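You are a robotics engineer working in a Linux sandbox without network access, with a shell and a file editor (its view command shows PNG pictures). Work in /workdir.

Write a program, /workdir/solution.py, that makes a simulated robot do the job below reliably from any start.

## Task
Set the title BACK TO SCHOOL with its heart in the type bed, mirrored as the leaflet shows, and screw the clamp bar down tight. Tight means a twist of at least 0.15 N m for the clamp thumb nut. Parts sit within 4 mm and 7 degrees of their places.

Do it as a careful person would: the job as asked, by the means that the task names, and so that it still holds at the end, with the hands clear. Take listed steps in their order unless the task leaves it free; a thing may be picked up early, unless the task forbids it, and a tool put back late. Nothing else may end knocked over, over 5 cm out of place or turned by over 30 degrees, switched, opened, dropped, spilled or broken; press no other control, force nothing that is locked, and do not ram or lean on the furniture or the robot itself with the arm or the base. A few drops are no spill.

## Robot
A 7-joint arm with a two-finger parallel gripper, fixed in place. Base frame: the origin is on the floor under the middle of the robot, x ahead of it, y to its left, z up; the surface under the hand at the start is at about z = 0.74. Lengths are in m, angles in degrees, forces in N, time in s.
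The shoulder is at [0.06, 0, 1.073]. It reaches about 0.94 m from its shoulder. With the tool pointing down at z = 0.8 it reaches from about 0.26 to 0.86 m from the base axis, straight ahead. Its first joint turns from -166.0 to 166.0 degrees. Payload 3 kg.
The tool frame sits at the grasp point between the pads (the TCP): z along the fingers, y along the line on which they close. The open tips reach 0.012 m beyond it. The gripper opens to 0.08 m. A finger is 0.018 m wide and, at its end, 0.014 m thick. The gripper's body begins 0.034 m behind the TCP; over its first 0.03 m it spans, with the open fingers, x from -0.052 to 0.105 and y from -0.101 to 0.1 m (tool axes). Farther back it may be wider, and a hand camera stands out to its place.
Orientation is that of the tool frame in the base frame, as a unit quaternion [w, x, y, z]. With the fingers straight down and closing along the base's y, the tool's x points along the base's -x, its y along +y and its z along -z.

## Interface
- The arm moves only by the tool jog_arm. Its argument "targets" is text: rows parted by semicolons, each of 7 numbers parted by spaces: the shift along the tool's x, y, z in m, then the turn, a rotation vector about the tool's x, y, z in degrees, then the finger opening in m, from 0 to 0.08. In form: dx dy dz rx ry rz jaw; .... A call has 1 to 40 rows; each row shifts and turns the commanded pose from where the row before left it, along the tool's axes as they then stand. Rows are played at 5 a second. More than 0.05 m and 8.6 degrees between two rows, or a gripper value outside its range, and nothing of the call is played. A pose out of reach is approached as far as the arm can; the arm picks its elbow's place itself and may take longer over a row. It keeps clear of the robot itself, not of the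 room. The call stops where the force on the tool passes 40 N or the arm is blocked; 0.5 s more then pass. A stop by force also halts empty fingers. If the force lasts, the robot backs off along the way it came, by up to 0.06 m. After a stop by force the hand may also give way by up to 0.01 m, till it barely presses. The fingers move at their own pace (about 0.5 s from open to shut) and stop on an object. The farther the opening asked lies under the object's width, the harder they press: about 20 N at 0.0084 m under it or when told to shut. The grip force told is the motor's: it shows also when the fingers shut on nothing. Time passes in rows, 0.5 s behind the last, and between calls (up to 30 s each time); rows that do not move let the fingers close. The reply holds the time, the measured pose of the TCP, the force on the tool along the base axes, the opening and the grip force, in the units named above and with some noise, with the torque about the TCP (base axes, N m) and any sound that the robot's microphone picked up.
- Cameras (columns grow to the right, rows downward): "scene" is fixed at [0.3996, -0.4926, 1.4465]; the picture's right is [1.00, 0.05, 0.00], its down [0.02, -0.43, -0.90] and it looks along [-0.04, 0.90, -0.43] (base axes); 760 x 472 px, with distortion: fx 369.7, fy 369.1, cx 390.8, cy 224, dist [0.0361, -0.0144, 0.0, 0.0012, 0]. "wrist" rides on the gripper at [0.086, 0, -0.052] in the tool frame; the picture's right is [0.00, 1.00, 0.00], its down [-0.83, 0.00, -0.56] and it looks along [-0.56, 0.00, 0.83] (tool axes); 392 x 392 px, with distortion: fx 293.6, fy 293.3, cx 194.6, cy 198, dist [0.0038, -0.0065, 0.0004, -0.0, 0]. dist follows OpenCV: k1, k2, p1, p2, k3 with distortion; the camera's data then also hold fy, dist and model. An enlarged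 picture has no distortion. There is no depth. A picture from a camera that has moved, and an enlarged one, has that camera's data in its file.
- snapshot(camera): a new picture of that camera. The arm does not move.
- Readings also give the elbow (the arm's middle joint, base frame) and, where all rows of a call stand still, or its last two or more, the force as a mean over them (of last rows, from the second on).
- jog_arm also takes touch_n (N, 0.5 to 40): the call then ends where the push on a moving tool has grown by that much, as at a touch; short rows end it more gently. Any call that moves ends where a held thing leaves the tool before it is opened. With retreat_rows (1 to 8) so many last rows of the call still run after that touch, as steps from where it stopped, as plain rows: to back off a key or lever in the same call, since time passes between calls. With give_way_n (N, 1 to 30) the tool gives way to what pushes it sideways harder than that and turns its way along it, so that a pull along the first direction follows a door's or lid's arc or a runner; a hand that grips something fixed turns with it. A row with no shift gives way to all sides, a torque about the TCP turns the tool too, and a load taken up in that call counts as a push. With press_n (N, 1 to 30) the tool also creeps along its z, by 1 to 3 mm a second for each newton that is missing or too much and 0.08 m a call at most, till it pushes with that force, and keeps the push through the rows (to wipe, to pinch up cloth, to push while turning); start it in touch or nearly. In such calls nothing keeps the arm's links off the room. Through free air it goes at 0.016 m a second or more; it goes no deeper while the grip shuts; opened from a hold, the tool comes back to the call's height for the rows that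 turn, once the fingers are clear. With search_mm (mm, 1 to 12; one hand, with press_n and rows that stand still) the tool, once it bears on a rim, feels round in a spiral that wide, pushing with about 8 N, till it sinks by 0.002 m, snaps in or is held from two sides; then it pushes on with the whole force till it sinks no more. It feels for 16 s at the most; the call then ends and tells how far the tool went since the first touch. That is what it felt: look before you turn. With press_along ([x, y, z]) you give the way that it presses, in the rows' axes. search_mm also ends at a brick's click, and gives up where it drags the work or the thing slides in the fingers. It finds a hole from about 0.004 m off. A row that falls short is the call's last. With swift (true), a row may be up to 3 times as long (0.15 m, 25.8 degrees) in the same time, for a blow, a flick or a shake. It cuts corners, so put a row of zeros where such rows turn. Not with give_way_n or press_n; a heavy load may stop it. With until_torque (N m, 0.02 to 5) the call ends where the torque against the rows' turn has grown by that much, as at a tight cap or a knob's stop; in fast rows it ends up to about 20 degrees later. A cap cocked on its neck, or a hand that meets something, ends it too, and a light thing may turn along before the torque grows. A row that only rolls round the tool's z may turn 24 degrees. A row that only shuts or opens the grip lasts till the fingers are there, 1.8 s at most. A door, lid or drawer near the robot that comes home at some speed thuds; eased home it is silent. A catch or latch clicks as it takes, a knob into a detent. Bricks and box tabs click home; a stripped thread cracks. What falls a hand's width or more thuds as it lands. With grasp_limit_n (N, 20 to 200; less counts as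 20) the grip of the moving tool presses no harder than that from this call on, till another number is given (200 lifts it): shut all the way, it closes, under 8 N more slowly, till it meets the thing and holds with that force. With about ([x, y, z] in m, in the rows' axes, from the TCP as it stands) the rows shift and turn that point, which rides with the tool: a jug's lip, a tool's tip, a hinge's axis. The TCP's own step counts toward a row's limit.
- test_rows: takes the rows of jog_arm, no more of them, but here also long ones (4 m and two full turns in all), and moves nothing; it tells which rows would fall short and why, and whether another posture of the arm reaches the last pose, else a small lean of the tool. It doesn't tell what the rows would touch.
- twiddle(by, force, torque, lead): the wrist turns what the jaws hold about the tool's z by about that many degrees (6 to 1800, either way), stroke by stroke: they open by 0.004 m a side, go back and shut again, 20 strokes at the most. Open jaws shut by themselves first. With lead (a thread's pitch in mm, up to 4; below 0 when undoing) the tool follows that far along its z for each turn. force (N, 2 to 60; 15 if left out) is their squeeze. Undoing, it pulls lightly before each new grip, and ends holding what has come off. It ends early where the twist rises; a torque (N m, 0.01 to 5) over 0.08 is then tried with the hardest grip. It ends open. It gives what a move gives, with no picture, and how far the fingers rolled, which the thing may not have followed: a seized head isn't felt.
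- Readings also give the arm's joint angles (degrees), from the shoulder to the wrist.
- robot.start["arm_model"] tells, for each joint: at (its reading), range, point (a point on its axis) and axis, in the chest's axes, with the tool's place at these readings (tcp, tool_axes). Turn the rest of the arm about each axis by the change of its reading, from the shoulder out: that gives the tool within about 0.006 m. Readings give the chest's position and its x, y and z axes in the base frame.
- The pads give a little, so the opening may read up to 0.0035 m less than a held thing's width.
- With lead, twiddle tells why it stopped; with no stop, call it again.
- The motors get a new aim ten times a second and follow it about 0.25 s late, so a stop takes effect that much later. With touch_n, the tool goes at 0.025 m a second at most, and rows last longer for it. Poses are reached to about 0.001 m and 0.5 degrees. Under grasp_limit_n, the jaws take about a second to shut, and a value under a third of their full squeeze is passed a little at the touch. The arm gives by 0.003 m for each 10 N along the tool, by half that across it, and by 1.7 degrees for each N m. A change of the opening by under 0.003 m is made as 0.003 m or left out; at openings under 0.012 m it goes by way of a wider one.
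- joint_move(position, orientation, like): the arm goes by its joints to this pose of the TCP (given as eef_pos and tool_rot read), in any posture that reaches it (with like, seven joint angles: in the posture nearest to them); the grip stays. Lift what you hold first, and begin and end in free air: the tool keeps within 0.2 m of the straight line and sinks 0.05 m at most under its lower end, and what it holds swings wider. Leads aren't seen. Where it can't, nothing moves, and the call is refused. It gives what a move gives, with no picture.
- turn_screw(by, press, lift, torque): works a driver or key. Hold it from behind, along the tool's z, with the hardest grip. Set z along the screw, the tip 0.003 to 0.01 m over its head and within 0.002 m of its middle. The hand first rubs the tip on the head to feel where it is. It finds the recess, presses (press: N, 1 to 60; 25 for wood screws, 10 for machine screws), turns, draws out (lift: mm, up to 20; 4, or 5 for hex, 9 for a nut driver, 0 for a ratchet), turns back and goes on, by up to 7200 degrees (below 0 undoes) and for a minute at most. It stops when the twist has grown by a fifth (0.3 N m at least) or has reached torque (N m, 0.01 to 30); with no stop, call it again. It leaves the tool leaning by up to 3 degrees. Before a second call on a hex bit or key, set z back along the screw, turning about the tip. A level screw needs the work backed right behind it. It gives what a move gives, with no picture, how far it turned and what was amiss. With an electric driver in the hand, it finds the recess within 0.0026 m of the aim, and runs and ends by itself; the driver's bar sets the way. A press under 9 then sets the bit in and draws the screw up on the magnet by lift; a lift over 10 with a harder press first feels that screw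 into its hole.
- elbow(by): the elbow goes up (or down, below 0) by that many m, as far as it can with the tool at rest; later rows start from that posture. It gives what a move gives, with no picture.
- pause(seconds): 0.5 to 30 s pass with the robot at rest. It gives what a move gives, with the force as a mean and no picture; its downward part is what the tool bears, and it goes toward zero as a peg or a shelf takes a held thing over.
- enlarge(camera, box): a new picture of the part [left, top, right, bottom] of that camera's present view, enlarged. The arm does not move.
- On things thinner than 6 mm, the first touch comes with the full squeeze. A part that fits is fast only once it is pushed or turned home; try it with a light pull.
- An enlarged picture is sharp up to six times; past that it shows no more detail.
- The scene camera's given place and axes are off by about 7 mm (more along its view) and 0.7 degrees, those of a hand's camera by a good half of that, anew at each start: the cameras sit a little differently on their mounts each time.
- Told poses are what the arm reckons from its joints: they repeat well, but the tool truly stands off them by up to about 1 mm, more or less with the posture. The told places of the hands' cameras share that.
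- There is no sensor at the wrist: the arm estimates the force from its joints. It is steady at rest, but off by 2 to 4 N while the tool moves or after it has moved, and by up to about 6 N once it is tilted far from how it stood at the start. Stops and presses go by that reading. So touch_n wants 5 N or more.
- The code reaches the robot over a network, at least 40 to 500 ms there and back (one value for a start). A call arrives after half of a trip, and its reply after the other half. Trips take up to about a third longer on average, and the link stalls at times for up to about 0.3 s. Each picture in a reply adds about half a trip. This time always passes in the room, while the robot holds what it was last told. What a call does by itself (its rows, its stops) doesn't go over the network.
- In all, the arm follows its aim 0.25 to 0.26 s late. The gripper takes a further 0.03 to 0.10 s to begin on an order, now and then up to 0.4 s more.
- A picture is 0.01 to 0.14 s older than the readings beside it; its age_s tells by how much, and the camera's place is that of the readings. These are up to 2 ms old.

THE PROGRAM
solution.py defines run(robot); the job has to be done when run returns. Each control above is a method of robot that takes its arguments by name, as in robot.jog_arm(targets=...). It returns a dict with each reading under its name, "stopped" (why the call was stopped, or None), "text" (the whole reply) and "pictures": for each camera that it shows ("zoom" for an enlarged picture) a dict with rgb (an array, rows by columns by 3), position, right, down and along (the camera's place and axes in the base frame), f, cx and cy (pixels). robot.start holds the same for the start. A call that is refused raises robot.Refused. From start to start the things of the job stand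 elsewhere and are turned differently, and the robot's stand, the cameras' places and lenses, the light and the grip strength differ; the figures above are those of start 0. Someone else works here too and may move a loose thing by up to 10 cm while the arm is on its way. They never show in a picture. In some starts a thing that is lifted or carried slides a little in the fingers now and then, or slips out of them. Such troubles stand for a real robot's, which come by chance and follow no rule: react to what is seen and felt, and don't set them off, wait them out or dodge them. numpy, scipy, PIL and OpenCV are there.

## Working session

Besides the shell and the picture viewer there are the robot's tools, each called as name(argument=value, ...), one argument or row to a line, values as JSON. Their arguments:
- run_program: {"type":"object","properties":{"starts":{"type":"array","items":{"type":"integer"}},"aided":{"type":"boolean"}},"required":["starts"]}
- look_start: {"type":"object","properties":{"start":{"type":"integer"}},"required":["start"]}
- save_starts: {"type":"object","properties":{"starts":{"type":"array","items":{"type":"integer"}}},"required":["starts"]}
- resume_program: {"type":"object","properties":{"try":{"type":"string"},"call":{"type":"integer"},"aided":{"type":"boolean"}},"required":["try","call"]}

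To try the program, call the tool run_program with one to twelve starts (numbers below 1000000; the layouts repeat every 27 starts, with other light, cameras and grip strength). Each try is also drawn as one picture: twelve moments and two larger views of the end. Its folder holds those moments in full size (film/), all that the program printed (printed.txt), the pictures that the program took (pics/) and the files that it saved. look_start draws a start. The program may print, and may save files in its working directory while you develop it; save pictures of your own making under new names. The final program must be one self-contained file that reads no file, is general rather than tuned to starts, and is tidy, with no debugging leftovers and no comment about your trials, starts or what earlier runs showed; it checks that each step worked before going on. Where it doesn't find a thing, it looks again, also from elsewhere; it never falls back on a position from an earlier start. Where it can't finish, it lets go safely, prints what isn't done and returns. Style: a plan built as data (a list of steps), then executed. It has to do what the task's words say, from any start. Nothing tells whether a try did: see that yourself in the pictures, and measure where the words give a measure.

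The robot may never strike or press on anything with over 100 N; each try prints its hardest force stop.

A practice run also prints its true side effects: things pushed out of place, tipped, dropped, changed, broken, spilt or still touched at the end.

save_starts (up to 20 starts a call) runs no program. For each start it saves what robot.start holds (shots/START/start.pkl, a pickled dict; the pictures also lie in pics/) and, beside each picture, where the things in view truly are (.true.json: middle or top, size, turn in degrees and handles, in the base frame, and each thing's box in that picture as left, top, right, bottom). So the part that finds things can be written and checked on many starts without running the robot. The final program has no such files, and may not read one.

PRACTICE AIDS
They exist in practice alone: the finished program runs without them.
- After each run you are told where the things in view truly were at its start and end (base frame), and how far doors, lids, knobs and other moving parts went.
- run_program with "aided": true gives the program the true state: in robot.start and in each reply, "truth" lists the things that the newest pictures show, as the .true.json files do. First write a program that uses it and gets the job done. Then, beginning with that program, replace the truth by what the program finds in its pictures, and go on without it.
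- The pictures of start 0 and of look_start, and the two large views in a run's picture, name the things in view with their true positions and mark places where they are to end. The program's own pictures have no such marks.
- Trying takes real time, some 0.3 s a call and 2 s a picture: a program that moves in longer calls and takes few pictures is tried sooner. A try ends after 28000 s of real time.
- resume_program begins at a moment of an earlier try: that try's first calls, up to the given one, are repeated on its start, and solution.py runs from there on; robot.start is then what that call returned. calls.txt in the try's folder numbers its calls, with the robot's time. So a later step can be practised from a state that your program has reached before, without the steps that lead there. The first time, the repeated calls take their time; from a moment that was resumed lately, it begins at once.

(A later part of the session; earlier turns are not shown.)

```bash
cd /workdir && cat src/20_geometry.py src/30_vision.py
```

```text
# --------------------------------------------------------------------------------------
# Poses (4 x 4 matrices) and boxes
# --------------------------------------------------------------------------------------


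def pose_of(position=(0, 0, 0), rotation=None):
    pose = np.eye(4)
    pose[:3, 3] = position
    if rotation is not None:
        pose[:3, :3] = rotation
    return pose


def turn(axis, degrees):
    return Rotation.from_rotvec(np.radians(degrees) * np.asarray(axis, float)).as_matrix()


def from_twist(twist):
    return pose_of(twist[:3], Rotation.from_rotvec(twist[3:]).as_matrix())


def to_twist(pose):
    return np.r_[pose[:3, 3], Rotation.from_matrix(pose[:3, :3]).as_rotvec()]


def apply(pose, points):
    return np.asarray(points, float) @ pose[:3, :3].T + pose[:3, 3]


def shifted(pose, shift):
    return pose_of(shift) @ pose


def unit(vectors):
    return vectors / np.maximum(norm(vectors, axis=-1, keepdims=True), 1e-12)


def heading(vector):
    return np.degrees(np.arctan2(vector[1], vector[0]))


def wrap(angle, period=360.0):
    return (angle + period / 2) % period - period / 2


def angle_between(a, b):
    return np.degrees(np.arctan2(norm(np.cross(a, b)), np.dot(a, b)))


def swing(a, b):
    """The shortest rotation that takes direction a to direction b."""
    return turn(unit(np.cross(a, b)), angle_between(a, b))


def levelled(pose, within):
    """The pose set upright if it leans by less than so many degrees."""
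    if angle_between(pose[:3, 2], Z) > within:
        return pose
    return pose_of(pose[:3, 3], swing(pose[:3, 2], Z) @ pose[:3, :3])


def box_edges(low, high):
    """The twelve edges of a box, each with the normals of the two faces that meet there."""
    bounds, axes = np.array([low, high], float), np.eye(3)
    for along, i, j in itertools.product(range(3), (0, 1), (0, 1)):
        a, b = (along + 1) % 3, (along + 2) % 3
        ends = bounds.copy()
        ends[:, a], ends[:, b] = bounds[i, a], bounds[j, b]
        yield ends, axes[a] * (2 * i - 1), axes[b] * (2 * j - 1)


def box_corners(low, high):
    return np.array(list(itertools.product(*zip(low, high))), float)


def box_distance(points, low, high):
    return norm(np.maximum(0, np.maximum(np.subtract(low, points), np.subtract(points, high))), axis=-1)


def behind_box(points, eye, low, high):
    """Tells for each point whether the box hides it from the eye."""
    way = eye - points
    way = np.where(np.abs(way) < 1e-9, 1e-9, way)
    a, b = (np.asarray(low) - points) / way, (np.asarray(high) - points) / way
    return np.maximum(np.minimum(a, b).max(1), 0) < np.minimum(np.maximum(a, b).min(1), 1)


def along_lines(lines, spacing, trim=0.0):
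    """Sample points on straight lines, and the direction of the line at each."""
    points, tangents = [np.zeros((0, 3))], [np.zeros((0, 3))]
    for a, b in np.asarray(lines, float):
        length, way = norm(b - a), unit(b - a)
        count = max(1, round((length - 2 * trim) / spacing))
        at = trim + (np.arange(count) + 0.5) / count * (length - 2 * trim)
        points.append(a + at[:, None] * way)
        tangents.append(np.tile(way, (count, 1)))
    return np.vstack(points), np.vstack(tangents)


def along_circle(centre, radius, count):
    angle = np.linspace(0, 2 * np.pi, count, endpoint=False)
    outward = np.c_[np.cos(angle), np.sin(angle), np.zeros(count)]
    return centre + radius * outward, np.cross(Z, outward)


def joined(*samples):
    return np.vstack([s[0] for s in samples]), np.vstack([s[1] for s in samples])


def box_gaps(first, second):
    """How far each box (pose, low, high) of one list is at least from each of another; below 0 they overlap."""
    def unpack(boxes):
        poses, lows, highs = (np.array(column) for column in zip(*boxes))
        axes = poses[:, :3, :3].transpose(0, 2, 1)
        return poses[:, :3, 3] + np.einsum("nk,nki->ni", (lows + highs) / 2, axes), axes, (highs - lows) / 2

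    (centre_a, axes_a, half_a), (centre_b, axes_b, half_b) = unpack(first), unpack(second)
    apart = centre_b[None] - centre_a[:, None]
    gaps = norm(apart, axis=2) - norm(half_a, axis=1)[:, None] - norm(half_b, axis=1)
    i, j = np.nonzero(gaps < 0.04)
    crosses = np.cross(axes_a[i, :, None], axes_b[j, None]).reshape(-1, 9, 3)
    ways = np.concatenate([axes_a[i], axes_b[j], unit(crosses + 1e-6 * Z)], axis=1)
    spans = np.concatenate([axes_a[i] * half_a[i, :, None], axes_b[j] * half_b[j, :, None]], axis=1)
    reach = np.abs(ways @ spans.transpose(0, 2, 1)).sum(2)
    gaps[i, j] = (np.abs(np.einsum("nwi,ni->nw", ways, apart[i, j])) - reach).max(1)
    return gaps


HALF_TURN = pose_of(rotation=turn(Z, 180))


# --------------------------------------------------------------------------------------
# Pictures, and fitting a shape's edges to them
# --------------------------------------------------------------------------------------


class View:
    """An undistorted picture with the pose of the camera that took it."""

    def __init__(self, picture, correction=np.eye(4), cast=0.0):
        self.rgb = np.asarray(picture["rgb"])
        self.size = np.array(self.rgb.shape[1::-1])
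        self.f = picture["f"]
        self.centre = np.array([picture["cx"], picture["cy"]]) - 0.5
        u, _, v = np.linalg.svd(np.array([picture[k] for k in ("right", "down", "along")]).T)
        self.told = pose_of(picture["position"], u @ v)
        self.pose = self.told @ correction
        self.tool = self.told @ inv(CAMERA_MOUNT)
        self.smooth = cv2.GaussianBlur(self.rgb.astype(np.float32), (0, 0), 0.7)
        logs = np.log(self.smooth + 8)
        self.redness = logs[..., 0] - logs[..., 1]
        self.warmth = logs[..., 1] - logs[..., 2] + 0.12 * (logs[..., 1] - np.log(200)) - cast
        self.red = self.redness > 0.58
        self.teal = (self.redness < -0.15) & (self.smooth[..., 1] > 30)
        self.brass = (self.warmth > 0.62) & ~self.red
        self.wood = (self.warmth > 0.21) & ~self.red & ~self.brass
        self.screens = []  # boxes (pose, low, high) that hide whatever lies behind them

    def behind(self, boxes):
        """The same view with more screens."""
        view = copy.copy(self)
        view.screens = self.screens + boxes
        return view

    @property
    def eye(self):
        return self.pose[:3, 3]

    def project(self, points):
        local = (np.asarray(points, float) - self.eye) @ self.pose[:3, :3]
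        return local[..., :2] / np.maximum(local[..., 2:], 1e-3) * self.f + self.centre

    def onto_plane(self, pixels, point, normal=Z):
        flat = (np.asarray(pixels, float) - self.centre) / self.f
        rays = flat @ self.pose[:3, :2].T + self.pose[:3, 2]
        return self.eye + rays * (np.dot(point - self.eye, normal) / (rays @ normal))[..., None]

    def frames(self, points):
        pixels = self.project(points)
        return ((pixels >= 3) & (pixels < self.size - 3)).all(1)

    def shows(self, points):
        points = np.atleast_2d(points)
        shown = self.frames(points)
        for pose, low, high in self.screens:
            back = inv(pose)
            shown &= ~behind_box(apply(back, points), apply(back, self.eye), low, high)
        return shown

    def outline(self, boxes):
        """The mask of the pixels that these boxes cover."""
        mask = np.zeros(self.rgb.shape[:2], np.uint8)
        for pose, low, high in boxes:
            pixels = np.clip(self.project(apply(pose, box_corners(low, high))), -2e4, 2e4)
            cv2.fillConvexPoly(mask, cv2.convexHull(np.round(pixels).astype(np.int32)), 1)
        return mask > 0

    def scale(self, point):
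        """Pixels per metre at a point."""
        return self.f / max(0.02, np.dot(point - self.eye, self.pose[:3, 2]))


def sample(image, pixels):
    pixels = pixels.astype(np.float32)
    return cv2.remap(image, pixels[..., 0], pixels[..., 1], cv2.INTER_LINEAR, borderMode=cv2.BORDER_REPLICATE)


def blobs(mask, least=1):
    """The pixels (column, row) of each connected part of a mask, largest first."""
    count, labels, stats, _ = cv2.connectedComponentsWithStats(mask.astype(np.uint8))
    order = sorted(range(1, count), key=lambda k: -stats[k, cv2.CC_STAT_AREA])
    return [np.argwhere(labels == k)[:, ::-1] for k in order if stats[k, cv2.CC_STAT_AREA] >= least]


class EdgeSearch:
    """What a view shows near one kind of a shape's lines: colour steps, dark grooves or the borders of red."""

    KINDS = ("edges", "grooves", "borders")

    def __init__(self, view, shape, pose, reach, kind):
        points, tangents = getattr(shape, kind)(apply(inv(pose), view.eye))
        shown = view.shows(apply(pose, points))
        self.view, self.points = view, points[shown]
        if not shown.any():
            return
        world = apply(pose, self.points)
        self.scales = view.f / ((world - view.eye) @ view.pose[:3, 2])
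        self.pixels = view.project(world)
        along = unit(view.project(world + 1e-4 * tangents[shown] @ pose[:3, :3].T) - self.pixels)
        self.across = along[:, ::-1] * [1, -1]
        half = int(np.clip(reach * np.median(self.scales), 3, 80)) + 4
        offsets = np.arange(-half, half + 1.0)
        line = self.pixels[:, None] + self.across[:, None] * offsets[:, None]
        colours = np.mean([sample(view.smooth, line + k * along[:, None]) for k in (-3, -1.5, 0, 1.5, 3)], axis=0)
        if kind == "grooves":
            width = max(0.8, 0.3 * MM * np.median(self.scales))
            step = np.maximum(0, np.diff(gaussian_filter1d(colours.sum(2), width), 2) * (1 + width**2))
        else:
            step = norm(colours[:, 2:] - colours[:, :-2], axis=2)
        before, here, after = step[:, :-2], step[:, 1:-1], step[:, 2:]
        peak = (here >= before) & (here > after) & (here > 0.2 * maximum_filter1d(here, 11))
        if kind == "borders":
            redness = sample(view.redness, line)
            inside, outside = redness[:, 4:], redness[:, :-4]
            peak &= (inside > 0.45) & (outside < 0.6) & (inside > outside + 0.15)
        faint = 2.0 + 0.03 * colours.mean(axis=(1, 2))[:, None]
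        strength = np.where(peak, here**2 / (here**2 + faint**2) * np.minimum(here / (8 * faint), 1) ** 0.5, 0)
        at = offsets[2:-2] + 0.5 * (before - after) / np.where(peak, before - 2 * here + after, -1e9)
        best = np.argsort(-strength, axis=1)[:, :8]
        self.strength = np.take_along_axis(strength, best, 1)
        self.at = np.take_along_axis(at, best, 1)

    def offsets(self, pose):
        return ((self.view.project(apply(pose, self.points)) - self.pixels) * self.across).sum(1)

    def match(self, pose, spread):
        """For each sample: how far off its edge lies, in pixels, and how surely there is one."""
        gaps = self.at - self.offsets(pose)[:, None]
        width = np.maximum(spread * self.scales, 0.8)[:, None]
        weights = self.strength * np.exp(-0.5 * (gaps / width) ** 2)
        total = weights.sum(1)
        return (weights * gaps).sum(1) / (total + 1e-9), total / (total + 0.12)

    def slopes(self, pose):
        here = self.offsets(pose)
        return np.column_stack([(self.offsets(pose @ nudge) - here) / 1e-5 for nudge in NUDGES])


NUDGES = [from_twist(1e-5 * row) for row in np.eye(6)]


def fit_edges(views, shape, pose, doubt, spreads):
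    """Moves a shape from a guessed pose until its edges lie on those in the views.

    doubt tells how far off the guess may be (mm along, then degrees about, the shape's axes);
    spreads tells, round by round, how far from its edge a sample may lie (mm).
    Returns the pose and the share of the shape's edges that the views bear out.
    """
    guess = pose
    stiffness = np.diag(1 / np.r_[np.multiply(doubt[:3], MM), np.radians(doubt[3:])] ** 2)
    support = 0.0
    for spread in np.multiply(spreads, MM):
        searches = [EdgeSearch(view, shape, pose, 3 * spread, kind) for view in views for kind in EdgeSearch.KINDS]
        searches = [search for search in searches if len(search.points)]
        if sum(len(search.points) for search in searches) < 20:
            return pose, 0.0
        slopes = [search.slopes(pose) for search in searches]
        for _ in range(5):
            matrix, pull, sureness = stiffness.copy(), stiffness @ to_twist(inv(pose) @ guess), []
            for search, slope in zip(searches, slopes):
                gap, sure = search.match(pose, spread)
                weight = sure / np.maximum(spread * search.scales, 1.0) ** 2
                matrix += slope.T @ (slope * weight[:, None])
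                pull += slope.T @ (gap * weight)
                sureness.append(sure)
            pose = pose @ from_twist(np.linalg.solve(matrix, pull))
            support = float(np.concatenate(sureness).mean())
    return pose, support


def best_fit(views, shape, guesses, doubt, spreads):
    return max((fit_edges(views, shape, guess, doubt, spreads) for guess in guesses), key=lambda fit: fit[1])
```

```bash
cd /workdir && cat src/40_shapes.py src/45_finding.py
```

```text
# --------------------------------------------------------------------------------------
# Shapes: the solid boxes of each thing, and the edges that an eye sees of it
# --------------------------------------------------------------------------------------


class Pinch:
    """Two opposite faces of a box (mm) that the pads may take, and a box whose faces they must keep off."""

    def __init__(self, axis, box, keep_off=None):
        self.axis = np.eye(3)[axis]
        self.centre, self.width = np.mean(box, axis=0) * MM, np.ptp(box, axis=0)[axis] * MM
        self.faces = self._faces(axis, *box)
        self.keep_off = np.vstack(self._faces(axis, *keep_off)) if keep_off else np.zeros((0, 3))

    @staticmethod
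    def _faces(axis, low, high):
        steps = [np.arange(a + 0.5, b, 1.0) for a, b in zip(low, high)]
        return MM * np.array([list(itertools.product(*steps[:axis], [at], *steps[axis + 1:]))
                              for at in (low[axis], high[axis])])


class Shape:
    name = "thing"
    twins = (np.eye(4),)  # turns that leave it looking the same
    misfits = tuple(itertools.product((0, -6, 6, -12, 12, -17, 17), (0, -12, 12, -22, 22)))  # of a grip: roll, skew

    def __init__(self, boxes):
        self.boxes = np.array(boxes, float) * MM
        self.corners = np.vstack([box_corners(*box) for box in self.boxes])
        self.middle = (self.corners.min(0) + self.corners.max(0)) / 2

    @staticmethod
    def box_lines(boxes, eye, bevel=BEVEL):
        return [ends - bevel * MM * (a + b) for box in boxes for ends, a, b in box_edges(*box)
                if max(unit(eye - ends[0]) @ a, unit(eye - ends[0]) @ b) > 0.05]

    @staticmethod
    def unhidden(samples, boxes, eye):
        points, tangents = samples
        hidden = np.any([behind_box(points, eye, low + 0.3 * MM, high - 0.3 * MM) for low, high in boxes], axis=0)
        return points[~hidden], tangents[~hidden]

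    def grooves(self, _eye):
        return along_lines([], MM)

    def borders(self, _eye):
        return along_lines([], MM)

    def at(self, pose, margin=0.0):
        return [(pose, low - margin, high + margin) for low, high in self.boxes]

    def resting(self, rotation, point):
        """The pose in which it stands, turned so, with its middle over a point of the floor."""
        middle, lowest = rotation @ self.middle, (self.corners @ rotation[2]).min()
        return pose_of(point - [middle[0], middle[1], lowest], rotation)


def cylinder_sides(centre, radius, low, high, eye):
    aside = radius * unit(np.cross(Z, eye - centre))
    return [(centre + side * aside + low * Z, centre + side * aside + high * Z) for side in (-1, 1)]


class Block(Shape):
    def __init__(self, name):
        self.name = name
        self.loops = [np.array([[*map(int, pair.split(",")), 0] for pair in loop.split()]) * 0.1 * MM
                      for loop in GLYPHS[name].split("|")]
        inked = np.ptp(self.loops[0][:, 0]) / 2 / MM
        half = inked + SIDE_BEARING
        self.width = 2 * half * MM
        foot = (-half, -FOOT_HALF, 0), (half, FOOT_HALF, FOOT_TOP)
        body = (-half, -BODY_HALF, FOOT_TOP), (half, BODY_HALF, BODY_TOP)
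        super().__init__([foot, body, ((-inked, -10, BODY_TOP), (inked, 10, GLYPH_TOP))])
        self.pinches = [Pinch(1, body, keep_off=foot), Pinch(0, ((-half, -BODY_HALF, 2), body[1]))]
        if name == "O":
            self.twins = (np.eye(4), HALF_TURN)
        self.ink = cv2.fillPoly(np.zeros((301, 301), np.uint8), [self._cells(loop) for loop in self.loops], 1)
        lines = [line for loop in self.loops for line in zip(loop, np.roll(loop, -1, axis=0))]
        self.rim, tangents = along_lines(lines, 0.8 * MM, 0.2 * MM)
        normals = np.cross(tangents, Z)
        self.outward = np.where(self._inked(self.rim + 0.3 * MM * normals)[:, None], -normals, normals)

    @staticmethod
    def _cells(points):
        return np.clip(np.round(points[:, :2] / (0.1 * MM)) + 150, 0, 300).astype(np.int32)

    def _inked(self, points):
        cells = self._cells(points)
        return self.ink[cells[:, 1], cells[:, 0]] > 0

    def borders(self, eye):
        """Where red meets wood: at the foot of the walls that face the eye, else at their top."""
        way = eye - self.rim - BODY_TOP * MM * Z
        slope = way / np.maximum(way[:, 2:], 1e-4)
        facing = ((slope * self.outward).sum(1) > 0)[:, None]
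        seen = unit(way)[:, 2] > 0.1
        for rise in (0.7, 1.4, 2.0):
            seen &= ~self._inked(self.rim + MM * (0.4 * self.outward + np.where(facing, rise, -rise) * slope))
        points = self.rim + np.where(facing, BODY_TOP, GLYPH_TOP) * MM * Z
        return points[seen], np.cross(Z, self.outward[seen])

    def edges(self, eye):
        return self.unhidden(along_lines(self.box_lines(self.boxes[:2], eye), 1.2 * MM, MM), self.boxes, eye)


class Bed(Shape):
    name = "bed"

    def __init__(self):
        x, y = BED_HALF
        studs = [((at - STUD_RADIUS, -STUD_RADIUS, BED_TOP), (at + STUD_RADIUS, STUD_RADIUS, STUD_TOP))
                 for at in (-STUD_X, STUD_X)]
        super().__init__([((-x, -y, 0), (x, y, BED_TOP))] + studs)
        self.seams, self.rims = [], []
        for (middle, half), side in itertools.product(POCKETS.values(), (-1, 1)):
            wall, end = middle + side * POCKET_HALF, side * half
            self.seams += [MM * np.array([(k * half, wall, BED_TOP), (k * x, wall, BED_TOP)]) for k in (-1, 1)]
            self.rims += [(MM * np.array([(k * half, wall, BED_TOP) for k in (-1, 1)]), -side * Y, 3 * MM),
                          (MM * np.array([(end, middle + k * POCKET_HALF, BED_TOP) for k in (-1, 1)]), -side * X, MM)]

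    def _pocket_walls(self, eye, thin):
        """A pocket's wall shows as a dark line when seen edge on or from behind, else as a step at its rim."""
        for ends, inward, spacing in self.rims:
            way = eye - ends.mean(0)
            depth = (BED_TOP - POCKET_FLOOR) * MM * (way @ inward > 0)
            if thin == (depth * (way @ inward) < 1.2 * MM * way[2]):
                yield along_lines([ends - BEVEL * MM * (inward + Z) - thin * 0.4 * depth * Z], spacing, 2 * MM)

    def grooves(self, eye):
        seams = along_lines(self.seams - BEVEL * MM * Z, 2 * MM, 2 * MM)
        return self.unhidden(joined(seams, *self._pocket_walls(eye, True)), self.boxes[1:], eye)

    def edges(self, eye):
        samples = [along_lines(self.box_lines(self.boxes[:1], eye), 3 * MM, 2 * MM), *self._pocket_walls(eye, False)]
        for foot in np.outer((-STUD_X, STUD_X), MM * X):
            sides = cylinder_sides(foot, STUD_RADIUS * MM, BED_TOP * MM, STUD_TOP * MM, eye)
            samples += [along_lines(sides, 1.5 * MM, MM),
                        along_circle(foot + STUD_TOP * MM * Z, STUD_TIP * MM, 16)]
        return joined(*samples)


class Bar(Shape):
    name = "bar"
    twins = (np.eye(4), HALF_TURN)
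    misfits = tuple(itertools.product(range(-9, 10, 3), (0, -8, 8)))

    def __init__(self):
        x, y = BAR_HALF
        super().__init__([((-x, -y, 0), (x, y, TAB_TOP)), ((-BACK_HALF, -y, 0), (BACK_HALF, y, BAR_TOP))])
        self.pinches = [Pinch(1, ((at - 12, -y, 0), (at + 12, y, BAR_TOP))) for at in (0, 20)]

    def edges(self, eye):
        points, tangents = along_lines(self.box_lines(self.boxes[:1], eye, 0), 2 * MM, 2 * MM)
        on_tab = np.abs(points[:, 0]) > BACK_HALF * MM
        holes = [along_circle(np.array([at, 0, TAB_TOP]) * MM, HOLE_RADIUS * MM, 16) for at in (-STUD_X, STUD_X)]
        back = along_lines(self.box_lines(self.boxes[1:], eye, BACK_BEVEL), 2.5 * MM, MM)
        return self.unhidden(joined((points[on_tab], tangents[on_tab]), back, *holes), self.boxes, eye)


class Nut(Shape):
    name = "nut"
    twins = tuple(pose_of(rotation=turn(Z, yaw)) for yaw in range(0, 360, 15))
    misfits = ((0, 0),)

    def __init__(self):
        super().__init__([((-NUT_RADIUS, -NUT_RADIUS, 0), (NUT_RADIUS, NUT_RADIUS, NUT_TOP))])
        self.corners = np.vstack([along_circle(z * MM * Z, NUT_RADIUS * MM, 16)[0] for z in (0, NUT_TOP)])
        self.pinches = [Pinch(1, ((-6, -NUT_RADIUS, 0), (6, NUT_RADIUS, NUT_TOP)))]

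    def edges(self, eye):
        top = NUT_TOP * MM * Z
        points, tangents = along_circle(NUT_COLLAR * MM * Z, (NUT_RADIUS - 0.15) * MM, 48)
        near = (unit(points) * unit(eye - points)).sum(1) > 0.15
        sides = cylinder_sides(np.zeros(3), NUT_RADIUS * MM, NUT_COLLAR * MM, (NUT_TOP - 1) * MM, eye)
        return joined(along_circle(top, NUT_FACE * MM, 48), along_circle(top, NUT_BORE * MM, 32),
                      (points[near], tangents[near]), along_lines(sides, MM, 0.5 * MM))


class Mat(Shape):
    def __init__(self):
        x, y = MAT_HALF
        super().__init__([((-x, -y, 0), (x, y, MAT_TOP))])

    def edges(self, _eye):
        return along_lines([ends for ends, a, b in box_edges(*self.boxes[0]) if (a + b)[2] > 0], 8 * MM, 5 * MM)


class Fingers(Shape):
    def __init__(self, opening):
        super().__init__(np.divide(finger_boxes(opening), MM))
        self.lines = [(np.multiply(line, MM) + opening / 2 * Y) * [1, side, 1]
                      for line in FINGER_LINES for side in (-1, 1)]

    def edges(self, _eye):
        return along_lines(self.lines, 0.7 * MM, 1.3 * MM)


def finger_boxes(opening):
    return [np.sort((np.multiply(box, MM) + opening / 2 * Y) * [1, side, 1], axis=0)
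            for box in FINGER_BOXES for side in (-1, 1)]


BLOCKS = {name: Block(name) for name in GLYPHS}
BED, BAR, NUT, MAT = Bed(), Bar(), Nut(), Mat()
HAND = Shape(HAND_BOXES)
REST = Shape([((-4.5, -9.5, 0), (4.5, 9.5, 8.5))])  # one of the wooden rests of the bar, square to the mat
LUMP = Shape([((-17, -17, 0), (17, 17, 26))])  # anything that has not been recognised


# --------------------------------------------------------------------------------------
# Recognising things in pictures
# --------------------------------------------------------------------------------------


@dataclass(eq=False)
class Thing:
    shape: Shape
    pose: np.ndarray
    match: float = 1.0  # how well the picture bore it out, 0 to 1
    legible: bool = True  # false for a block whose letter faces away
    placed: bool = False
    snag: tuple = (0, 0, 0)  # the line along which the fingers last failed to take it

    @property
    def middle(self):
        return apply(self.pose, self.shape.middle)

    @property
    def corners(self):
        return apply(self.pose, self.shape.corners)

    @property
    def boxes(self):
        return self.shape.at(self.pose)


def find_mat(view):
    """The cutting mat's rough pose, with y pointing away from the robot."""
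    teal = cv2.morphologyEx(view.teal.astype(np.uint8), cv2.MORPH_CLOSE, np.ones((3, 3)))
    patches = [view.onto_plane(blob, (TABLE + MAT_TOP * MM) * Z)[:, :2].astype(np.float32)
               for blob in blobs(teal, 50)]
    points = np.zeros((0, 2), np.float32)
    for patch in patches:
        more = np.vstack([points, patch])
        if (np.sort(cv2.minAreaRect(more)[1]) < np.sort(MAT_HALF) * 2 * MM + 0.05).all():
            points = more
    if len(points) < 500:
        return None
    centre, (width, height), angle = cv2.minAreaRect(points)
    outward = heading(centre) - 90
    return pose_of([*centre, TABLE], turn(Z, outward + wrap(angle + 90 * (width < height) - outward, 180)))


class Patch:
    """The red and the wooden pixels around a point, for comparing with a block's silhouette."""

    def __init__(self, view, point, cells):
        self.view, self.cells = view, cells
        self.step = 0.056 * view.scale(point) / cells
        self.origin = view.project(point) - self.step * cells / 2
        pixels = self.origin + self.step * np.dstack(np.meshgrid(*[np.arange(cells)] * 2))
        self.red, self.whole, hidden = (sample(mask.astype(np.float32), pixels) > 0.5
                                        for mask in (view.red, view.red | view.wood, view.outline(view.screens)))
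        self.shown = ~hidden & ((pixels >= 0) & (pixels < view.size)).all(2)
        self.whole = self._middle_part(self.whole & self.shown)
        self.red &= self.whole
        self.red_weight = min(0.7, 12 * self.red.mean() + 0.05)

    def _middle_part(self, mask):
        brush = np.ones((self.cells // 30 | 1,) * 2, np.uint8)
        solid = cv2.morphologyEx(mask.astype(np.uint8), cv2.MORPH_CLOSE, brush)
        count, labels = cv2.connectedComponents(cv2.morphologyEx(solid, cv2.MORPH_OPEN, brush))
        inner = labels[self.cells // 3:-self.cells // 3, self.cells // 3:-self.cells // 3]
        return (labels == 1 + np.bincount(inner.ravel(), minlength=count + 1)[1:].argmax()) & self.shown

    def _fixed(self, pose, points):
        return np.round((self.view.project(apply(pose, points)) - self.origin) / self.step * 16).astype(np.int32)

    def paint(self, block, pose):
        canvas = np.zeros((self.cells, self.cells), np.uint8)
        layers = [([cv2.convexHull(self._fixed(pose, block.corners[k:k + 8]))], 1) for k in (0, 8)]
        foot, top = ([self._fixed(pose, loop + z * MM * Z) for loop in block.loops] for z in (BODY_TOP, GLYPH_TOP))
        layers += [([a + (b - a) * k // 4 for a, b in zip(foot, top)], 2) for k in range(5)]
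        for outlines, colour in layers if facing(self.view, pose) > 0 else layers[::-1]:
            cv2.fillPoly(canvas, outlines, colour, shift=4)
        return (canvas == 2) & self.shown, (canvas > 0) & self.shown

    def centred(self, block, pose):
        """The pose shifted, at its height, until the silhouette lies on what is seen."""
        layer = 0 if facing(self.view, pose) > 0.3 else 1
        moments = [cv2.moments(masks[layer].view(np.uint8), True)
                   for masks in ((self.red, self.whole), self.paint(block, pose))]
        if not (moments[0]["m00"] and moments[1]["m00"]):
            return pose
        seen, painted = (np.array([m["m10"], m["m01"]]) / m["m00"] for m in moments)
        middle = apply(pose, block.middle)
        moved = self.view.onto_plane(self.view.project(middle) + self.step * (seen - painted), middle)
        return shifted(pose, moved - middle)

    def likeness(self, block, pose):
        slack = 0.004 * self.cells**2
        red, whole = ((np.count_nonzero(a & b) + slack) / (np.count_nonzero(a | b) + slack)
                      for a, b in zip(self.paint(block, pose), (self.red, self.whole)))
        return self.red_weight * red + (1 - self.red_weight) * whole


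def facing(view, pose):
    """The cosine of the angle under which a view sees a block's letter."""
    return unit(view.eye - apply(pose, GLYPH_TOP * MM * Z)) @ pose[:3, 2]


def standing(ups, step):
    return [turn(Z, yaw) @ (swing(up, Z) if np.any(up[:2]) else turn(X, 90 - 90 * up[2]))
            for up in np.array(ups, float) for yaw in range(0, 360, step)]


UPRIGHT = standing([Z], 8)
TIPPED = standing([turn(Z, way) @ turn(X, 20) @ Z for way in range(0, 360, 45)], 12)
TOPPLED = standing([up for up in itertools.product((-1, 0, 1), repeat=3) if 0 < np.count_nonzero(up) < 3], 12)
GOOD_MATCH, FAIR_MATCH = 0.78, 0.62
ROUGH_FIT, FINE_FIT = (4, 2.5, 1.5, 1), (0.7, 0.5, 0.4, 0.3, 0.3)


def fit_block(view, block, guess, spreads=(1.5, 0.9, 0.5, 0.3, 0.2)):
    pose, support = fit_edges([view], block, guess, (6, 6, 6, 8, 8, 8), spreads)
    likeness = Patch(view, apply(pose, block.middle), 224).likeness(block, pose)
    return Thing(block, pose, (likeness + support) / 2, bool(facing(view, pose) > 0.4))


def polish(view, thing):
    """Fits a block again from poses rocked about its letter, for as long as that does better."""
    top = pose_of(GLYPH_TOP * MM * Z)
    rocks = [top @ pose_of(rotation=turn(turn(Z, way) @ X, 7)) @ inv(top) for way in range(0, 360, 60)]
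    while True:
        best = max((fit_block(view, thing.shape, thing.pose @ rock, (0.6, 0.4, 0.3, 0.2)) for rock in rocks),
                   key=lambda fit: fit.match)
        if best.match < thing.match + 0.005:
            return thing
        thing = best


def reread(view, thing):
    """Tries every letter, both ways up, in a block's place."""
    fits = [fit_block(view, block, thing.pose @ way, (0.4, 0.2, 0.12))
            for block in BLOCKS.values() for way in (np.eye(4), HALF_TURN)]
    return max(fits, key=lambda fit: fit.match)


def recognise_block(view, ground, blocks):
    """The block, out of these, that best explains what stands over a point of the floor."""
    patch, best = Patch(view, ground + 0.013 * Z, 84), None
    for rotations in (UPRIGHT, TIPPED, TOPPLED):
        guesses = [(block, patch.centred(block, block.resting(rotation, ground)))
                   for block in blocks for rotation in rotations]
        guesses.sort(key=lambda guess: -patch.likeness(*guess))
        fits = sorted((fit_block(view, *guess) for guess in guesses[:16]), key=lambda fit: -fit.match)
        best = max([polish(view, fit) for fit in fits[:2]] + [best] * bool(best), key=lambda fit: fit.match)
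        if best.match > GOOD_MATCH and best.legible:
            break
    return best


def recognise_nut(view, ground):
    rotations = [np.eye(3)] + [turn(Z, yaw) @ turn(X, tilt) for tilt in (20, 90) for yaw in range(0, 360, 30)]
    fits = [fit_nut(view, NUT.resting(rotation, ground)) for rotation in rotations]
    return max(fits, key=lambda fit: fit.match + 0.05 * fit.pose[2, 2] ** 20)


def fit_nut(view, guess):
    pose, support = fit_edges([view], NUT, guess, (6, 6, 6, 5, 5, 0.1), (2.5, 1.5, 0.9, 0.5, 0.3, 0.2))
    ring = apply(pose, along_circle(NUT_TOP * MM * Z, 0.85 * NUT_FACE * MM, 36)[0])
    ring = ring[view.shows(ring)]
    brass = sample(view.brass.astype(np.float32), view.project(ring)[None]).mean() if len(ring) else 0
    return Thing(NUT, pose, 0.7 * support + 0.3 * brass)


def steel_places(views, shape, mat, skip):
    """Rough poses where the views show a dark, cold patch of this shape's size, likeliest first."""
    cell = 0.004
    x, y = np.meshgrid(*(np.arange(low, high, cell) for low, high in zip(*WORK_AREA)))
    points = apply(mat, np.dstack([x, y, np.full_like(x, 0.017)]))
    votes, seen = np.zeros(x.shape), np.zeros(x.shape)
    for view in views:
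        glare = view.smooth[..., 1] > 235
        steel = (view.warmth < np.where(view.teal, -0.14, 0.04)) & ~(view.red | glare | view.outline(skip))
        shown = view.shows(points.reshape(-1, 3)).reshape(x.shape)
        votes += shown * (2 * sample(steel.astype(np.float32), view.project(points)) - 1)
        seen += shown
    steel = (votes / np.maximum(seen, 1)).astype(np.float32)
    offsets = np.dstack(np.meshgrid(*[np.arange(-38, 39) * cell] * 2))
    yaws, scores = np.arange(0, 180, 2), []
    for yaw in yaws:
        outside = box_distance(offsets @ turn(Z, yaw)[:2, :2], *shape.boxes[0, :, :2])
        core, rim = outside == 0, (outside > cell) & (outside < 3.5 * cell)
        scores.append(cv2.filter2D(steel, -1, core / core.sum() - rim / rim.sum(), borderType=cv2.BORDER_CONSTANT))
    score, yaw = np.max(scores, axis=0), yaws[np.argmax(scores, axis=0)]
    for _ in range(3):
        at = np.unravel_index(score.argmax(), score.shape)
        if score[at] > 0.7:
            yield pose_of([*points[at][:2], TABLE + MAT_TOP * MM], mat[:3, :3] @ turn(Z, yaw[at]))
        score[np.hypot(x - x[at], y - y[at]) < 0.03] = 0


def fit_steel(views, shape, guess, spreads):
    """Fits the bar, or slides the bed as it lies, starting from several places across and along it."""
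    guesses = [guess @ pose_of(spreads[0] * MM * np.array([x, y, 0])) for x in (-1, 0, 1) for y in (-1, 0, 1)]
    doubt = (6, 6, 4, 0.01, 3, 3) if shape is BAR else (6, 6, 0.01, 0.001, 0.001, 3)
    pose, support = best_fit(views, shape, guesses, doubt, spreads)
    spine = apply(pose, np.linspace(*shape.boxes[0], 20))
    in_view = np.any([view.frames(spine) for view in views], axis=0).mean()
    return Thing(shape, pose, support * (in_view > 0.6))
```

```bash
cd /workdir && cat src/50_arm.py src/55_bench.py
```

```text
# --------------------------------------------------------------------------------------
# The arm and its camera
# --------------------------------------------------------------------------------------


class Setback(Exception):
    """A step did not work out; it may be tried again."""


def pointing_down(yaw, pitch=0.0):
    """A tool rotation whose camera looks toward the heading yaw; pitch raises the camera's side."""
    return turn(Z, yaw) @ np.diag([-1.0, 1.0, -1.0]) @ turn(Y, pitch)


def lean_and_yaw(pose):
    lean = swing(-Z, pose[:3, 2])
    return Rotation.from_matrix(lean).as_rotvec(), heading(-lean.T @ pose[:3, 0])


def bearing(point):
    return heading(point - SHOULDER)


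def wrist_roll(pose):
    """About how far the last joint stands from the middle of its range at this pose."""
    return wrap(bearing(pose[:3, 3]) - lean_and_yaw(pose)[1] - ROLL_MIDDLE)


def stretch(pose):
    """The least distance from the shoulder to the wrist at this pose."""
    way = pose[:3, 3] - WRIST_BEHIND * pose[:3, 2] - SHOULDER
    along = way @ pose[:3, 2]
    return np.hypot(along, norm(way - along * pose[:3, 2]) - WRIST_ASIDE)


def viewpoint(target, distance, yaw, slant):
    """The tool pose from which the camera looks at a point, slant degrees off the vertical."""
    rotation = pointing_down(yaw, CAMERA_SLANT - slant)
    return pose_of(target - rotation @ apply(CAMERA_MOUNT, distance * Z), rotation)


def between(a, b, share):
    twist = to_twist(inv(a) @ b)
    return a @ from_twist(share * twist)


class Arm:
    """Moves the tool to poses in the base frame and takes pictures with the hand camera."""

    def __init__(self, robot):
        self.robot = robot
        self.reading = robot.start
        self.jaw = min(JAW_OPEN, self.opening)
        self.correction = np.eye(4)  # the camera's true pose in its told one
        self.cast = 0.0  # how much warmer than usual its pictures are
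        self.lens = robot.snapshot(camera="wrist")["pictures"]["wrist"]
        self.bias = View(self.lens).tool[:3, 3] - self.reading["eef_pos"]
        self.aim = self.pose

    @property
    def pose(self):
        w, x, y, z = self.reading["tool_rot"]
        return pose_of(self.reading["eef_pos"] + self.bias, Rotation.from_quat([x, y, z, w]).as_matrix())

    @property
    def opening(self):
        return self.reading["opening"]

    def _text(self, stations):
        rows, last = [], self.aim
        for pose, jaw in stations:
            twist = to_twist(inv(last) @ pose)
            rows.append(" ".join(f"{value:.6f}" for value in (*twist[:3], *np.degrees(twist[3:]), jaw)))
            last = pose
        return "; ".join(rows)

    def play(self, stations, free=True, **options):
        """Plays (pose, opening) rows; returns why they were stopped, or None."""
        for first in range(0, len(stations), 40):
            part = stations[first:first + 40]
            self.reading = self.robot.jog_arm(targets=self._text(part), **options)
            self.aim, self.jaw = part[-1]
            if self.reading["stopped"] or "press_n" in options:
                self.aim = self.pose
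                return self.reading["stopped"]
        if free:
            self.aim = between(self.aim, self.pose, 0.35)
        return None

    def move(self, *goals, jaw=None, step=0.04, rest=1, **options):
        """Goes through the goals in straight lines."""
        jaw = self.jaw if jaw is None else float(np.clip(jaw, 0, JAW_OPEN))
        poses = [self.aim]
        for goal in goals:
            last = poses[-1]
            twist = to_twist(inv(last) @ goal)
            count = int(max(norm(twist[:3]) / step, np.degrees(norm(twist[3:])) / 8.4)) + 1
            poses += [between(last, goal, (k + 1) / count) for k in range(count)]
        return self.play([(pose, jaw) for pose in poses[1:] + [poses[-1]] * rest], **options)

    def set_jaw(self, opening, **options):
        self.move(jaw=opening, rest=3, free=False, **options)

    def strokes(self, middle, count, opening):
        """Turns what stands between the fingers clockwise, stroke by stroke, about a tool pose."""
        def roll(jaw, *angles):
            return [(middle @ pose_of(rotation=turn(Z, angle)), jaw) for angle in angles]

        end, part = STROKE / 2, STROKE / 6
        stroke = roll(0, -end, -part, part, end, end) + roll(opening, end, part, -part, -end, -end)
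        return self.move(stroke[0][0], jaw=opening, free=False) or self.play(stroke * count, free=False)

    def twist(self, torque):
        """Turns what stands between the fingers on a little; tells whether it resisted with this torque."""
        self.reading = self.robot.twiddle(by=40, force=60, torque=torque, lead=THREAD_PITCH)
        self.aim, self.jaw = self.pose, self.opening
        return "torque" in (self.reading["stopped"] or "")

    def route(self, goal, height, start=None):
        """Waypoints up to a height, across, and down to the goal, keeping the last joint in range."""
        if start is None:
            start = self.aim
            joint = self.reading["joint angles"][6] - ROLL_MIDDLE
            roll_from = joint + wrap(wrist_roll(start) - joint)
        else:
            roll_from = wrist_roll(start)
        roll_to = wrist_roll(goal)
        a, b = (np.r_[pose[:2, 3], max(pose[2, 3], height)] for pose in (start, goal))
        lean_from, lean_to = lean_and_yaw(start)[0], lean_and_yaw(goal)[0]
        count = int(max(norm(b - a) / 0.075, abs(roll_to - roll_from - wrap(bearing(b) - bearing(a))) / 23)) + 1
        waypoints = []
        for share in np.linspace(0, 1, count + 1):
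            point = a + share * (b - a)
            outward = (point - SHOULDER) * [1, 1, 0]
            if 0 < share < 1:
                point = point + unit(outward) * max(0.0, NEAREST - norm(outward))
            lean = Rotation.from_rotvec(lean_from + share * (lean_to - lean_from)).as_matrix()
            yaw = bearing(point) - ROLL_MIDDLE - (roll_from + share * (roll_to - roll_from))
            waypoints.append(pose_of(point, lean @ pointing_down(yaw)))
        return waypoints + [goal]

    def reaches(self, waypoints):
        reply = self.robot.test_rows(targets=self._text([(pose, self.jaw) for pose in waypoints]))
        return "would fall short" not in reply

    def settle(self, goal, miss, tries=14):
        """Steps aside and back until the tool happens to stop where miss(pose) is at most 1."""
        for attempt in range(tries):
            note("settle", attempt, md(inv(goal) @ self.pose), miss(self.pose))  # DEV
            if miss(self.pose) <= 1 + 0.06 * attempt:
                return True
            aside = turn(Z, 137 * attempt) @ [1.3 * MM, 0, 1.5 * MM]
            self.move(shifted(goal, aside), shifted(goal, aside), goal, rest=3)
        return miss(self.pose) <= 2

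    def look(self, points=None, margin=0.0):
        """A picture by the hand camera, enlarged to what holds these points with a margin around them."""
        lens = self.lens
        size = np.array(lens["rgb"].shape[1::-1])
        low, high = np.zeros(2), size
        if points is not None:
            local = apply(inv(self.pose @ CAMERA_MOUNT @ self.correction), np.atleast_2d(points))
            depth = np.maximum(local[:, 2:], 0.02)
            pixels = local[:, :2] / depth * lens["f"] + [lens["cx"], lens["cy"]]
            low = np.clip((pixels - margin * lens["f"] / depth).min(0), 0, size)
            high = np.clip((pixels + margin * lens["f"] / depth).max(0), 0, size)
            half = np.clip((high - low).max(), size.min() / 6, size.min()) / 2
            middle = np.clip((low + high) / 2, half, size - half)
            low, high = middle - half, middle + half
        reply = self.robot.enlarge(camera="wrist", box=[int(round(v)) for v in (*low, *high)])
        view = View(reply["pictures"]["zoom"], self.correction, self.cast)
        view.screens = [(view.tool, *box) for box in finger_boxes(self.opening)]
        self.bias = view.tool[:3, 3] - self.reading["eef_pos"]
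        return view


# --------------------------------------------------------------------------------------
# What stands where on the bench, and where the hand has room
# --------------------------------------------------------------------------------------


@dataclass
class Grasp:
    tool: np.ndarray
    part: np.ndarray
    pinch: Pinch
    opening: float
    ready: bool  # whether the part can be put in its place from this grasp


def within_reach(tool, spare=0):
    return (stretch(tool) < LONGEST_STRETCH - 0.01 * spare and abs(wrist_roll(tool)) < 155 - 15 * spare
            and norm((tool[:3, 3] - SHOULDER)[:2]) > NEAREST - 0.05)


def set_down_lean(up):
    """How to lean the tool so that a held part's up (in the tool's axes) stands as upright as it can."""
    pitch = np.clip(np.degrees(np.arctan2(up[0], -up[2])), *PITCH_RANGE)
    roll = np.clip(np.degrees(np.arcsin(np.clip(up[1], -1, 1))), -8, 8)
    return turn(X, -roll) @ turn(Y, pitch)


def leaning_grips(thing):
    """Tool rotations in which the pads can take a thing as it lies, each with a cost."""
    for twin, pinch, (roll, skew) in itertools.product(thing.shape.twins, thing.shape.pinches, thing.shape.misfits):
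        part = thing.pose @ twin
        for closing in np.outer((1, -1), part[:3, :3] @ pinch.axis):
            level = pointing_down(heading(closing) - 90 + skew) @ turn(X, roll - np.degrees(np.arcsin(closing[2] * 0.999)))
            if abs(level[2, 1]) > 0.4:
                continue
            for pitch in range(PITCH_RANGE[0], PITCH_RANGE[1] + 1, 5):
                rotation = level @ turn(Y, pitch)
                up = part[:3, 2] @ rotation
                left = angle_between(set_down_lean(up) @ up, -Z)
                cost = abs(pitch) / 40 + abs(roll) / 6 + abs(skew) / 8 + abs(pinch.centre[0]) / 0.02
                yield cost + max(0, left - 10) / 5, part, pinch, rotation


def deepest_grip(part, pinch, rotation, floor):
    """The tool pose of this rotation whose pads cover most of both faces, or None if they cover too little."""
    centre = apply(part, pinch.centre)
    x, z = MM * np.arange(-14, 14.1, 1.0), MM * np.arange(-22, 4.1, 0.5)

    def covered(points, margin):
        local = (apply(part, points) - centre) @ rotation
        across = np.abs(local[:, 0] - x[:, None]) < (9 + margin) * MM
        along = np.abs(local[:, 2] - z[:, None] - 2.5 * MM) < (8.5 + margin) * MM
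        return across.astype(float) @ along.T

    area = np.minimum(*(covered(face, -0.5) for face in pinch.faces)) * (covered(pinch.keep_off, 2.5) == 0)
    tips = np.vstack([box_corners(*box) for box in finger_boxes(pinch.width + 0.008)])
    heights = centre[2] + x[:, None] * rotation[2, 0] + z * rotation[2, 2] + (tips @ rotation[2]).min() - floor
    score = np.minimum(area, 190) * (heights > 0) + 8 * np.minimum(heights / MM, 3) - 0.5 * np.abs(x / MM)[:, None]
    i, k = np.unravel_index(score.argmax(), score.shape)
    if area[i, k] < 30 or heights[i, k] <= 0:
        return None
    return pose_of(centre + rotation @ [x[i], 0, z[k]], rotation)


class Bench:
    def __init__(self, mat):
        self.mat = mat
        self.things = []

    def loose(self, shape):
        return [thing for thing in self.things if thing.shape is shape and not thing.placed]

    @property
    def bed(self):
        return next(iter(self.loose(BED)), None)

    def move_bed(self, pose):
        change = pose @ inv(self.bed.pose)
        for thing in self.things:
            if thing.placed or thing.shape is BED:
                thing.pose = change @ thing.pose
        self.things = [thing for thing in self.things
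                       if thing.placed or not any(other.placed for other in self.standing_with(thing))]

    def bed_load(self, pose):
        """The boxes of what has been put in the bed, were the bed to stand at this pose."""
        return [box for thing in self.things if thing.placed
                for box in thing.shape.at(pose @ inv(self.bed.pose) @ thing.pose, 1.5 * MM)]

    def standing_with(self, thing):
        """The other small things that are thought to stand in the same spot."""
        return [other for other in self.things if other is not thing and norm(other.middle - thing.middle) < 0.013
                and not {thing.shape, other.shape} & {BED, BAR}]

    def forget(self, *gone):
        self.things = [thing for thing in self.things if thing not in gone]

    def fixtures(self):
        return [(self.mat @ pose_of(origin, turn(X, lean)), np.array(low), np.array(high))
                for origin, lean, low, high in KEEP_OUT.values()]

    def mat_rim(self):
        return [(self.mat, ends[0] - 4 * MM, ends[1] + 4 * MM) for ends, _, _ in box_edges(*MAT.boxes[0])]

    def boxes(self, but=(), margin=0.0):
        return [box for thing in self.things if thing not in but for box in thing.shape.at(thing.pose, margin)]

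    def floor(self, point):
        """The point of the table, the mat or the bed that lies under a point."""
        height = TABLE
        for pose, low, high in MAT.at(self.mat) + (self.bed.boxes[:1] if self.bed else []):
            x, y, _ = apply(inv(pose), point)
            if low[0] < x < high[0] and low[1] < y < high[1]:
                height = apply(pose, [x, y, high[2]])[2]
        return np.array([point[0], point[1], height])

    def ground(self, thing, eye, within=0.0):
        """Slides a thing along the line of sight on to the floor, if it seems to be under it or this near over it."""
        thing.pose = levelled(thing.pose, 1.2 if thing.shape is BAR else 7)
        over = thing.corners[:, 2].min() - min(self.floor(corner)[2] for corner in thing.corners)
        if over < within:
            ray = thing.middle - eye
            thing.pose = shifted(thing.pose, -ray * over / ray[2])
        return thing

    def laid_flat(self, shape, pose):
        """The pose in which a flat thing comes to lie there: on the mat, on the table or across the mat's edge."""
        level = pose_of([*pose[:2, 3], TABLE], turn(Z, heading(pose[:3, 0])))
        rim, _ = along_lines([ends for ends, a, b in box_edges(*shape.boxes[0]) if (a + b)[2] < 0], MM)
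        on_mat = box_distance(apply(inv(self.mat) @ level, rim)[:, :2], *MAT.boxes[0, :, :2]) == 0
        slope_x, slope_y, rise = linprog(Z, -(rim + Z), -MAT_TOP * MM * on_mat, bounds=(None, None)).x
        return level @ pose_of(rise * Z, swing(Z, np.array([-slope_x, -slope_y, 1])))

    def in_work_area(self, point):
        return box_distance(apply(inv(self.mat), point)[:2], *WORK_AREA) == 0

    def room(self, tool, opening, but=()):
        """By how much the fingers and the hand clear everything, beyond the hand's safety margin."""
        sunk = shifted(self.mat, -1.5 * MM * Z)
        ground = MAT.at(sunk) + [(sunk, np.array([-1, -1, -0.1]), np.array([1, 1, 0]))]
        fingers, hand = [(tool, *box) for box in finger_boxes(opening)], HAND.at(tool, 3.5 * MM)
        gaps = box_gaps(fingers + hand, ground + self.fixtures() + self.boxes(but))
        gaps[:, :len(ground)] *= 100
        return gaps.min()

    def grasps(self, thing, ready_grips, tool_now):
        """Ways to take a thing, best first: those that let it go straight to its place, then leaning ones."""
        def effort(rotation):
            return abs(wrist_roll(pose_of(thing.middle, rotation)) - wrist_roll(tool_now)) / 300

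        def with_room(tool, part, pinch, ready):
            if tool is not None and within_reach(tool):
                width = 2 * np.abs(apply(inv(tool) @ part, pinch.faces)[..., 1]).max()
                for gap in (6 * MM, 3.5 * MM, 1.8 * MM):
                    opening = width + 2 * gap
                    own = box_gaps([(tool, *box) for box in finger_boxes(opening)] + HAND.at(tool), thing.shape.at(part))
                    if own.min() > 0.5 * MM and self.room(tool, opening, [thing]) > gap / 3:
                        return [Grasp(tool, part, pinch, opening, ready)]
            return []

        straight = [(cost + effort((thing.pose @ twin @ grip)[:3, :3]), thing.pose @ twin, grip)
                    for twin in thing.shape.twins for cost, grip in ready_grips]
        for _, part, grip in sorted(straight, key=lambda option: option[0]):
            yield from with_room(part @ grip, part, thing.shape.pinches[0], True)
        leaning = [(cost + effort(rotation), part, pinch, rotation) for cost, part, pinch, rotation in leaning_grips(thing)
                   if stretch(pose_of(apply(part, pinch.centre), rotation)) < LONGEST_STRETCH + 0.012]
        for _, part, pinch, rotation in sorted(leaning, key=lambda option: option[0]):
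            yield from with_room(deepest_grip(part, pinch, rotation, thing.corners[:, 2].min()), part, pinch, False)

    def rakes(self, thing, opening):
        """Tool poses with the fingertips behind a thing, each with the one in which they have drawn it nearer."""
        outward = bearing(thing.middle)
        outward += np.clip(wrap(heading(thing.pose[:3, 1]) - outward, 90), -15, 15)
        way, others = turn(Z, outward) @ X, self.boxes([thing])
        pull = 0.0
        while pull < 0.07 and box_gaps(thing.shape.at(shifted(thing.pose, -pull * way)), others).min() > 5 * MM:
            pull += 5 * MM
        for pitch, beyond in itertools.product(range(20, PITCH_RANGE[1] + 1, 5), np.arange(0, 0.04, 0.002)):
            ground = self.floor(thing.middle) + beyond * way + 3 * MM * Z
            tool = Fingers(opening).resting(pointing_down(outward + 180, pitch), ground)
            if pull and within_reach(tool) and self.room(tool, opening) > 4 * MM:
                yield tool, shifted(tool, -(pull + 8 * MM) * way)

    def resting_places(self, thing, grip, opening, tool_now, next_grips):
        """Tool poses that stand a held thing on a free, level spot, handy for one of the next grips; nearest first."""
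        def level(part, spot):
            around = [corner + 0.02 * unit(corner - spot) for corner in apply(part, thing.shape.corners)]
            return all(abs(self.floor(point)[2] - spot[2]) < 3 * MM for point in around)

        def handy(part):
            tools = [levelled(part, 45) @ twin @ next_grip for twin in thing.shape.twins for next_grip in next_grips]
            return part[2, 2] < 0.7 or not tools or any(
                within_reach(tool, spare=1) and self.room(tool, 0.04, [thing]) > 2 * MM for tool in tools)

        lean, yaw = set_down_lean(grip[2, :3]), lean_and_yaw(tool_now)[1]
        others, fingertips = self.fixtures() + self.boxes([thing]), Fingers(opening).corners
        spots = [self.floor(apply(self.mat, [x, y, 0]))
                 for x in np.arange(-0.36, 0.37, 0.02) for y in np.arange(-0.33, 0.1, 0.02)]
        spots = [spot for spot in spots if 0.45 < norm((spot - SHOULDER)[:2]) < 0.75]
        options = sorted(itertools.product(spots, range(-150, 181, 30)),
                         key=lambda option: norm((option[0] - tool_now[:3, 3])[:2]) + abs(option[1]) / 700)
        for margin, (spot, swivel) in itertools.product((0.035, 0.02, 0.008), options):
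            part = thing.shape.resting(pointing_down(yaw + swivel) @ lean @ grip[:3, :3].T, spot)
            tool = shifted(part @ grip, max(0.0, spot[2] - apply(part @ grip, fingertips)[:, 2].min()) * Z)
            if (within_reach(tool) and box_gaps(thing.shape.at(part), others).min() > margin and level(part, spot)
                    and self.room(tool, opening, [thing]) > 0 and handy(part)):
                yield tool
```

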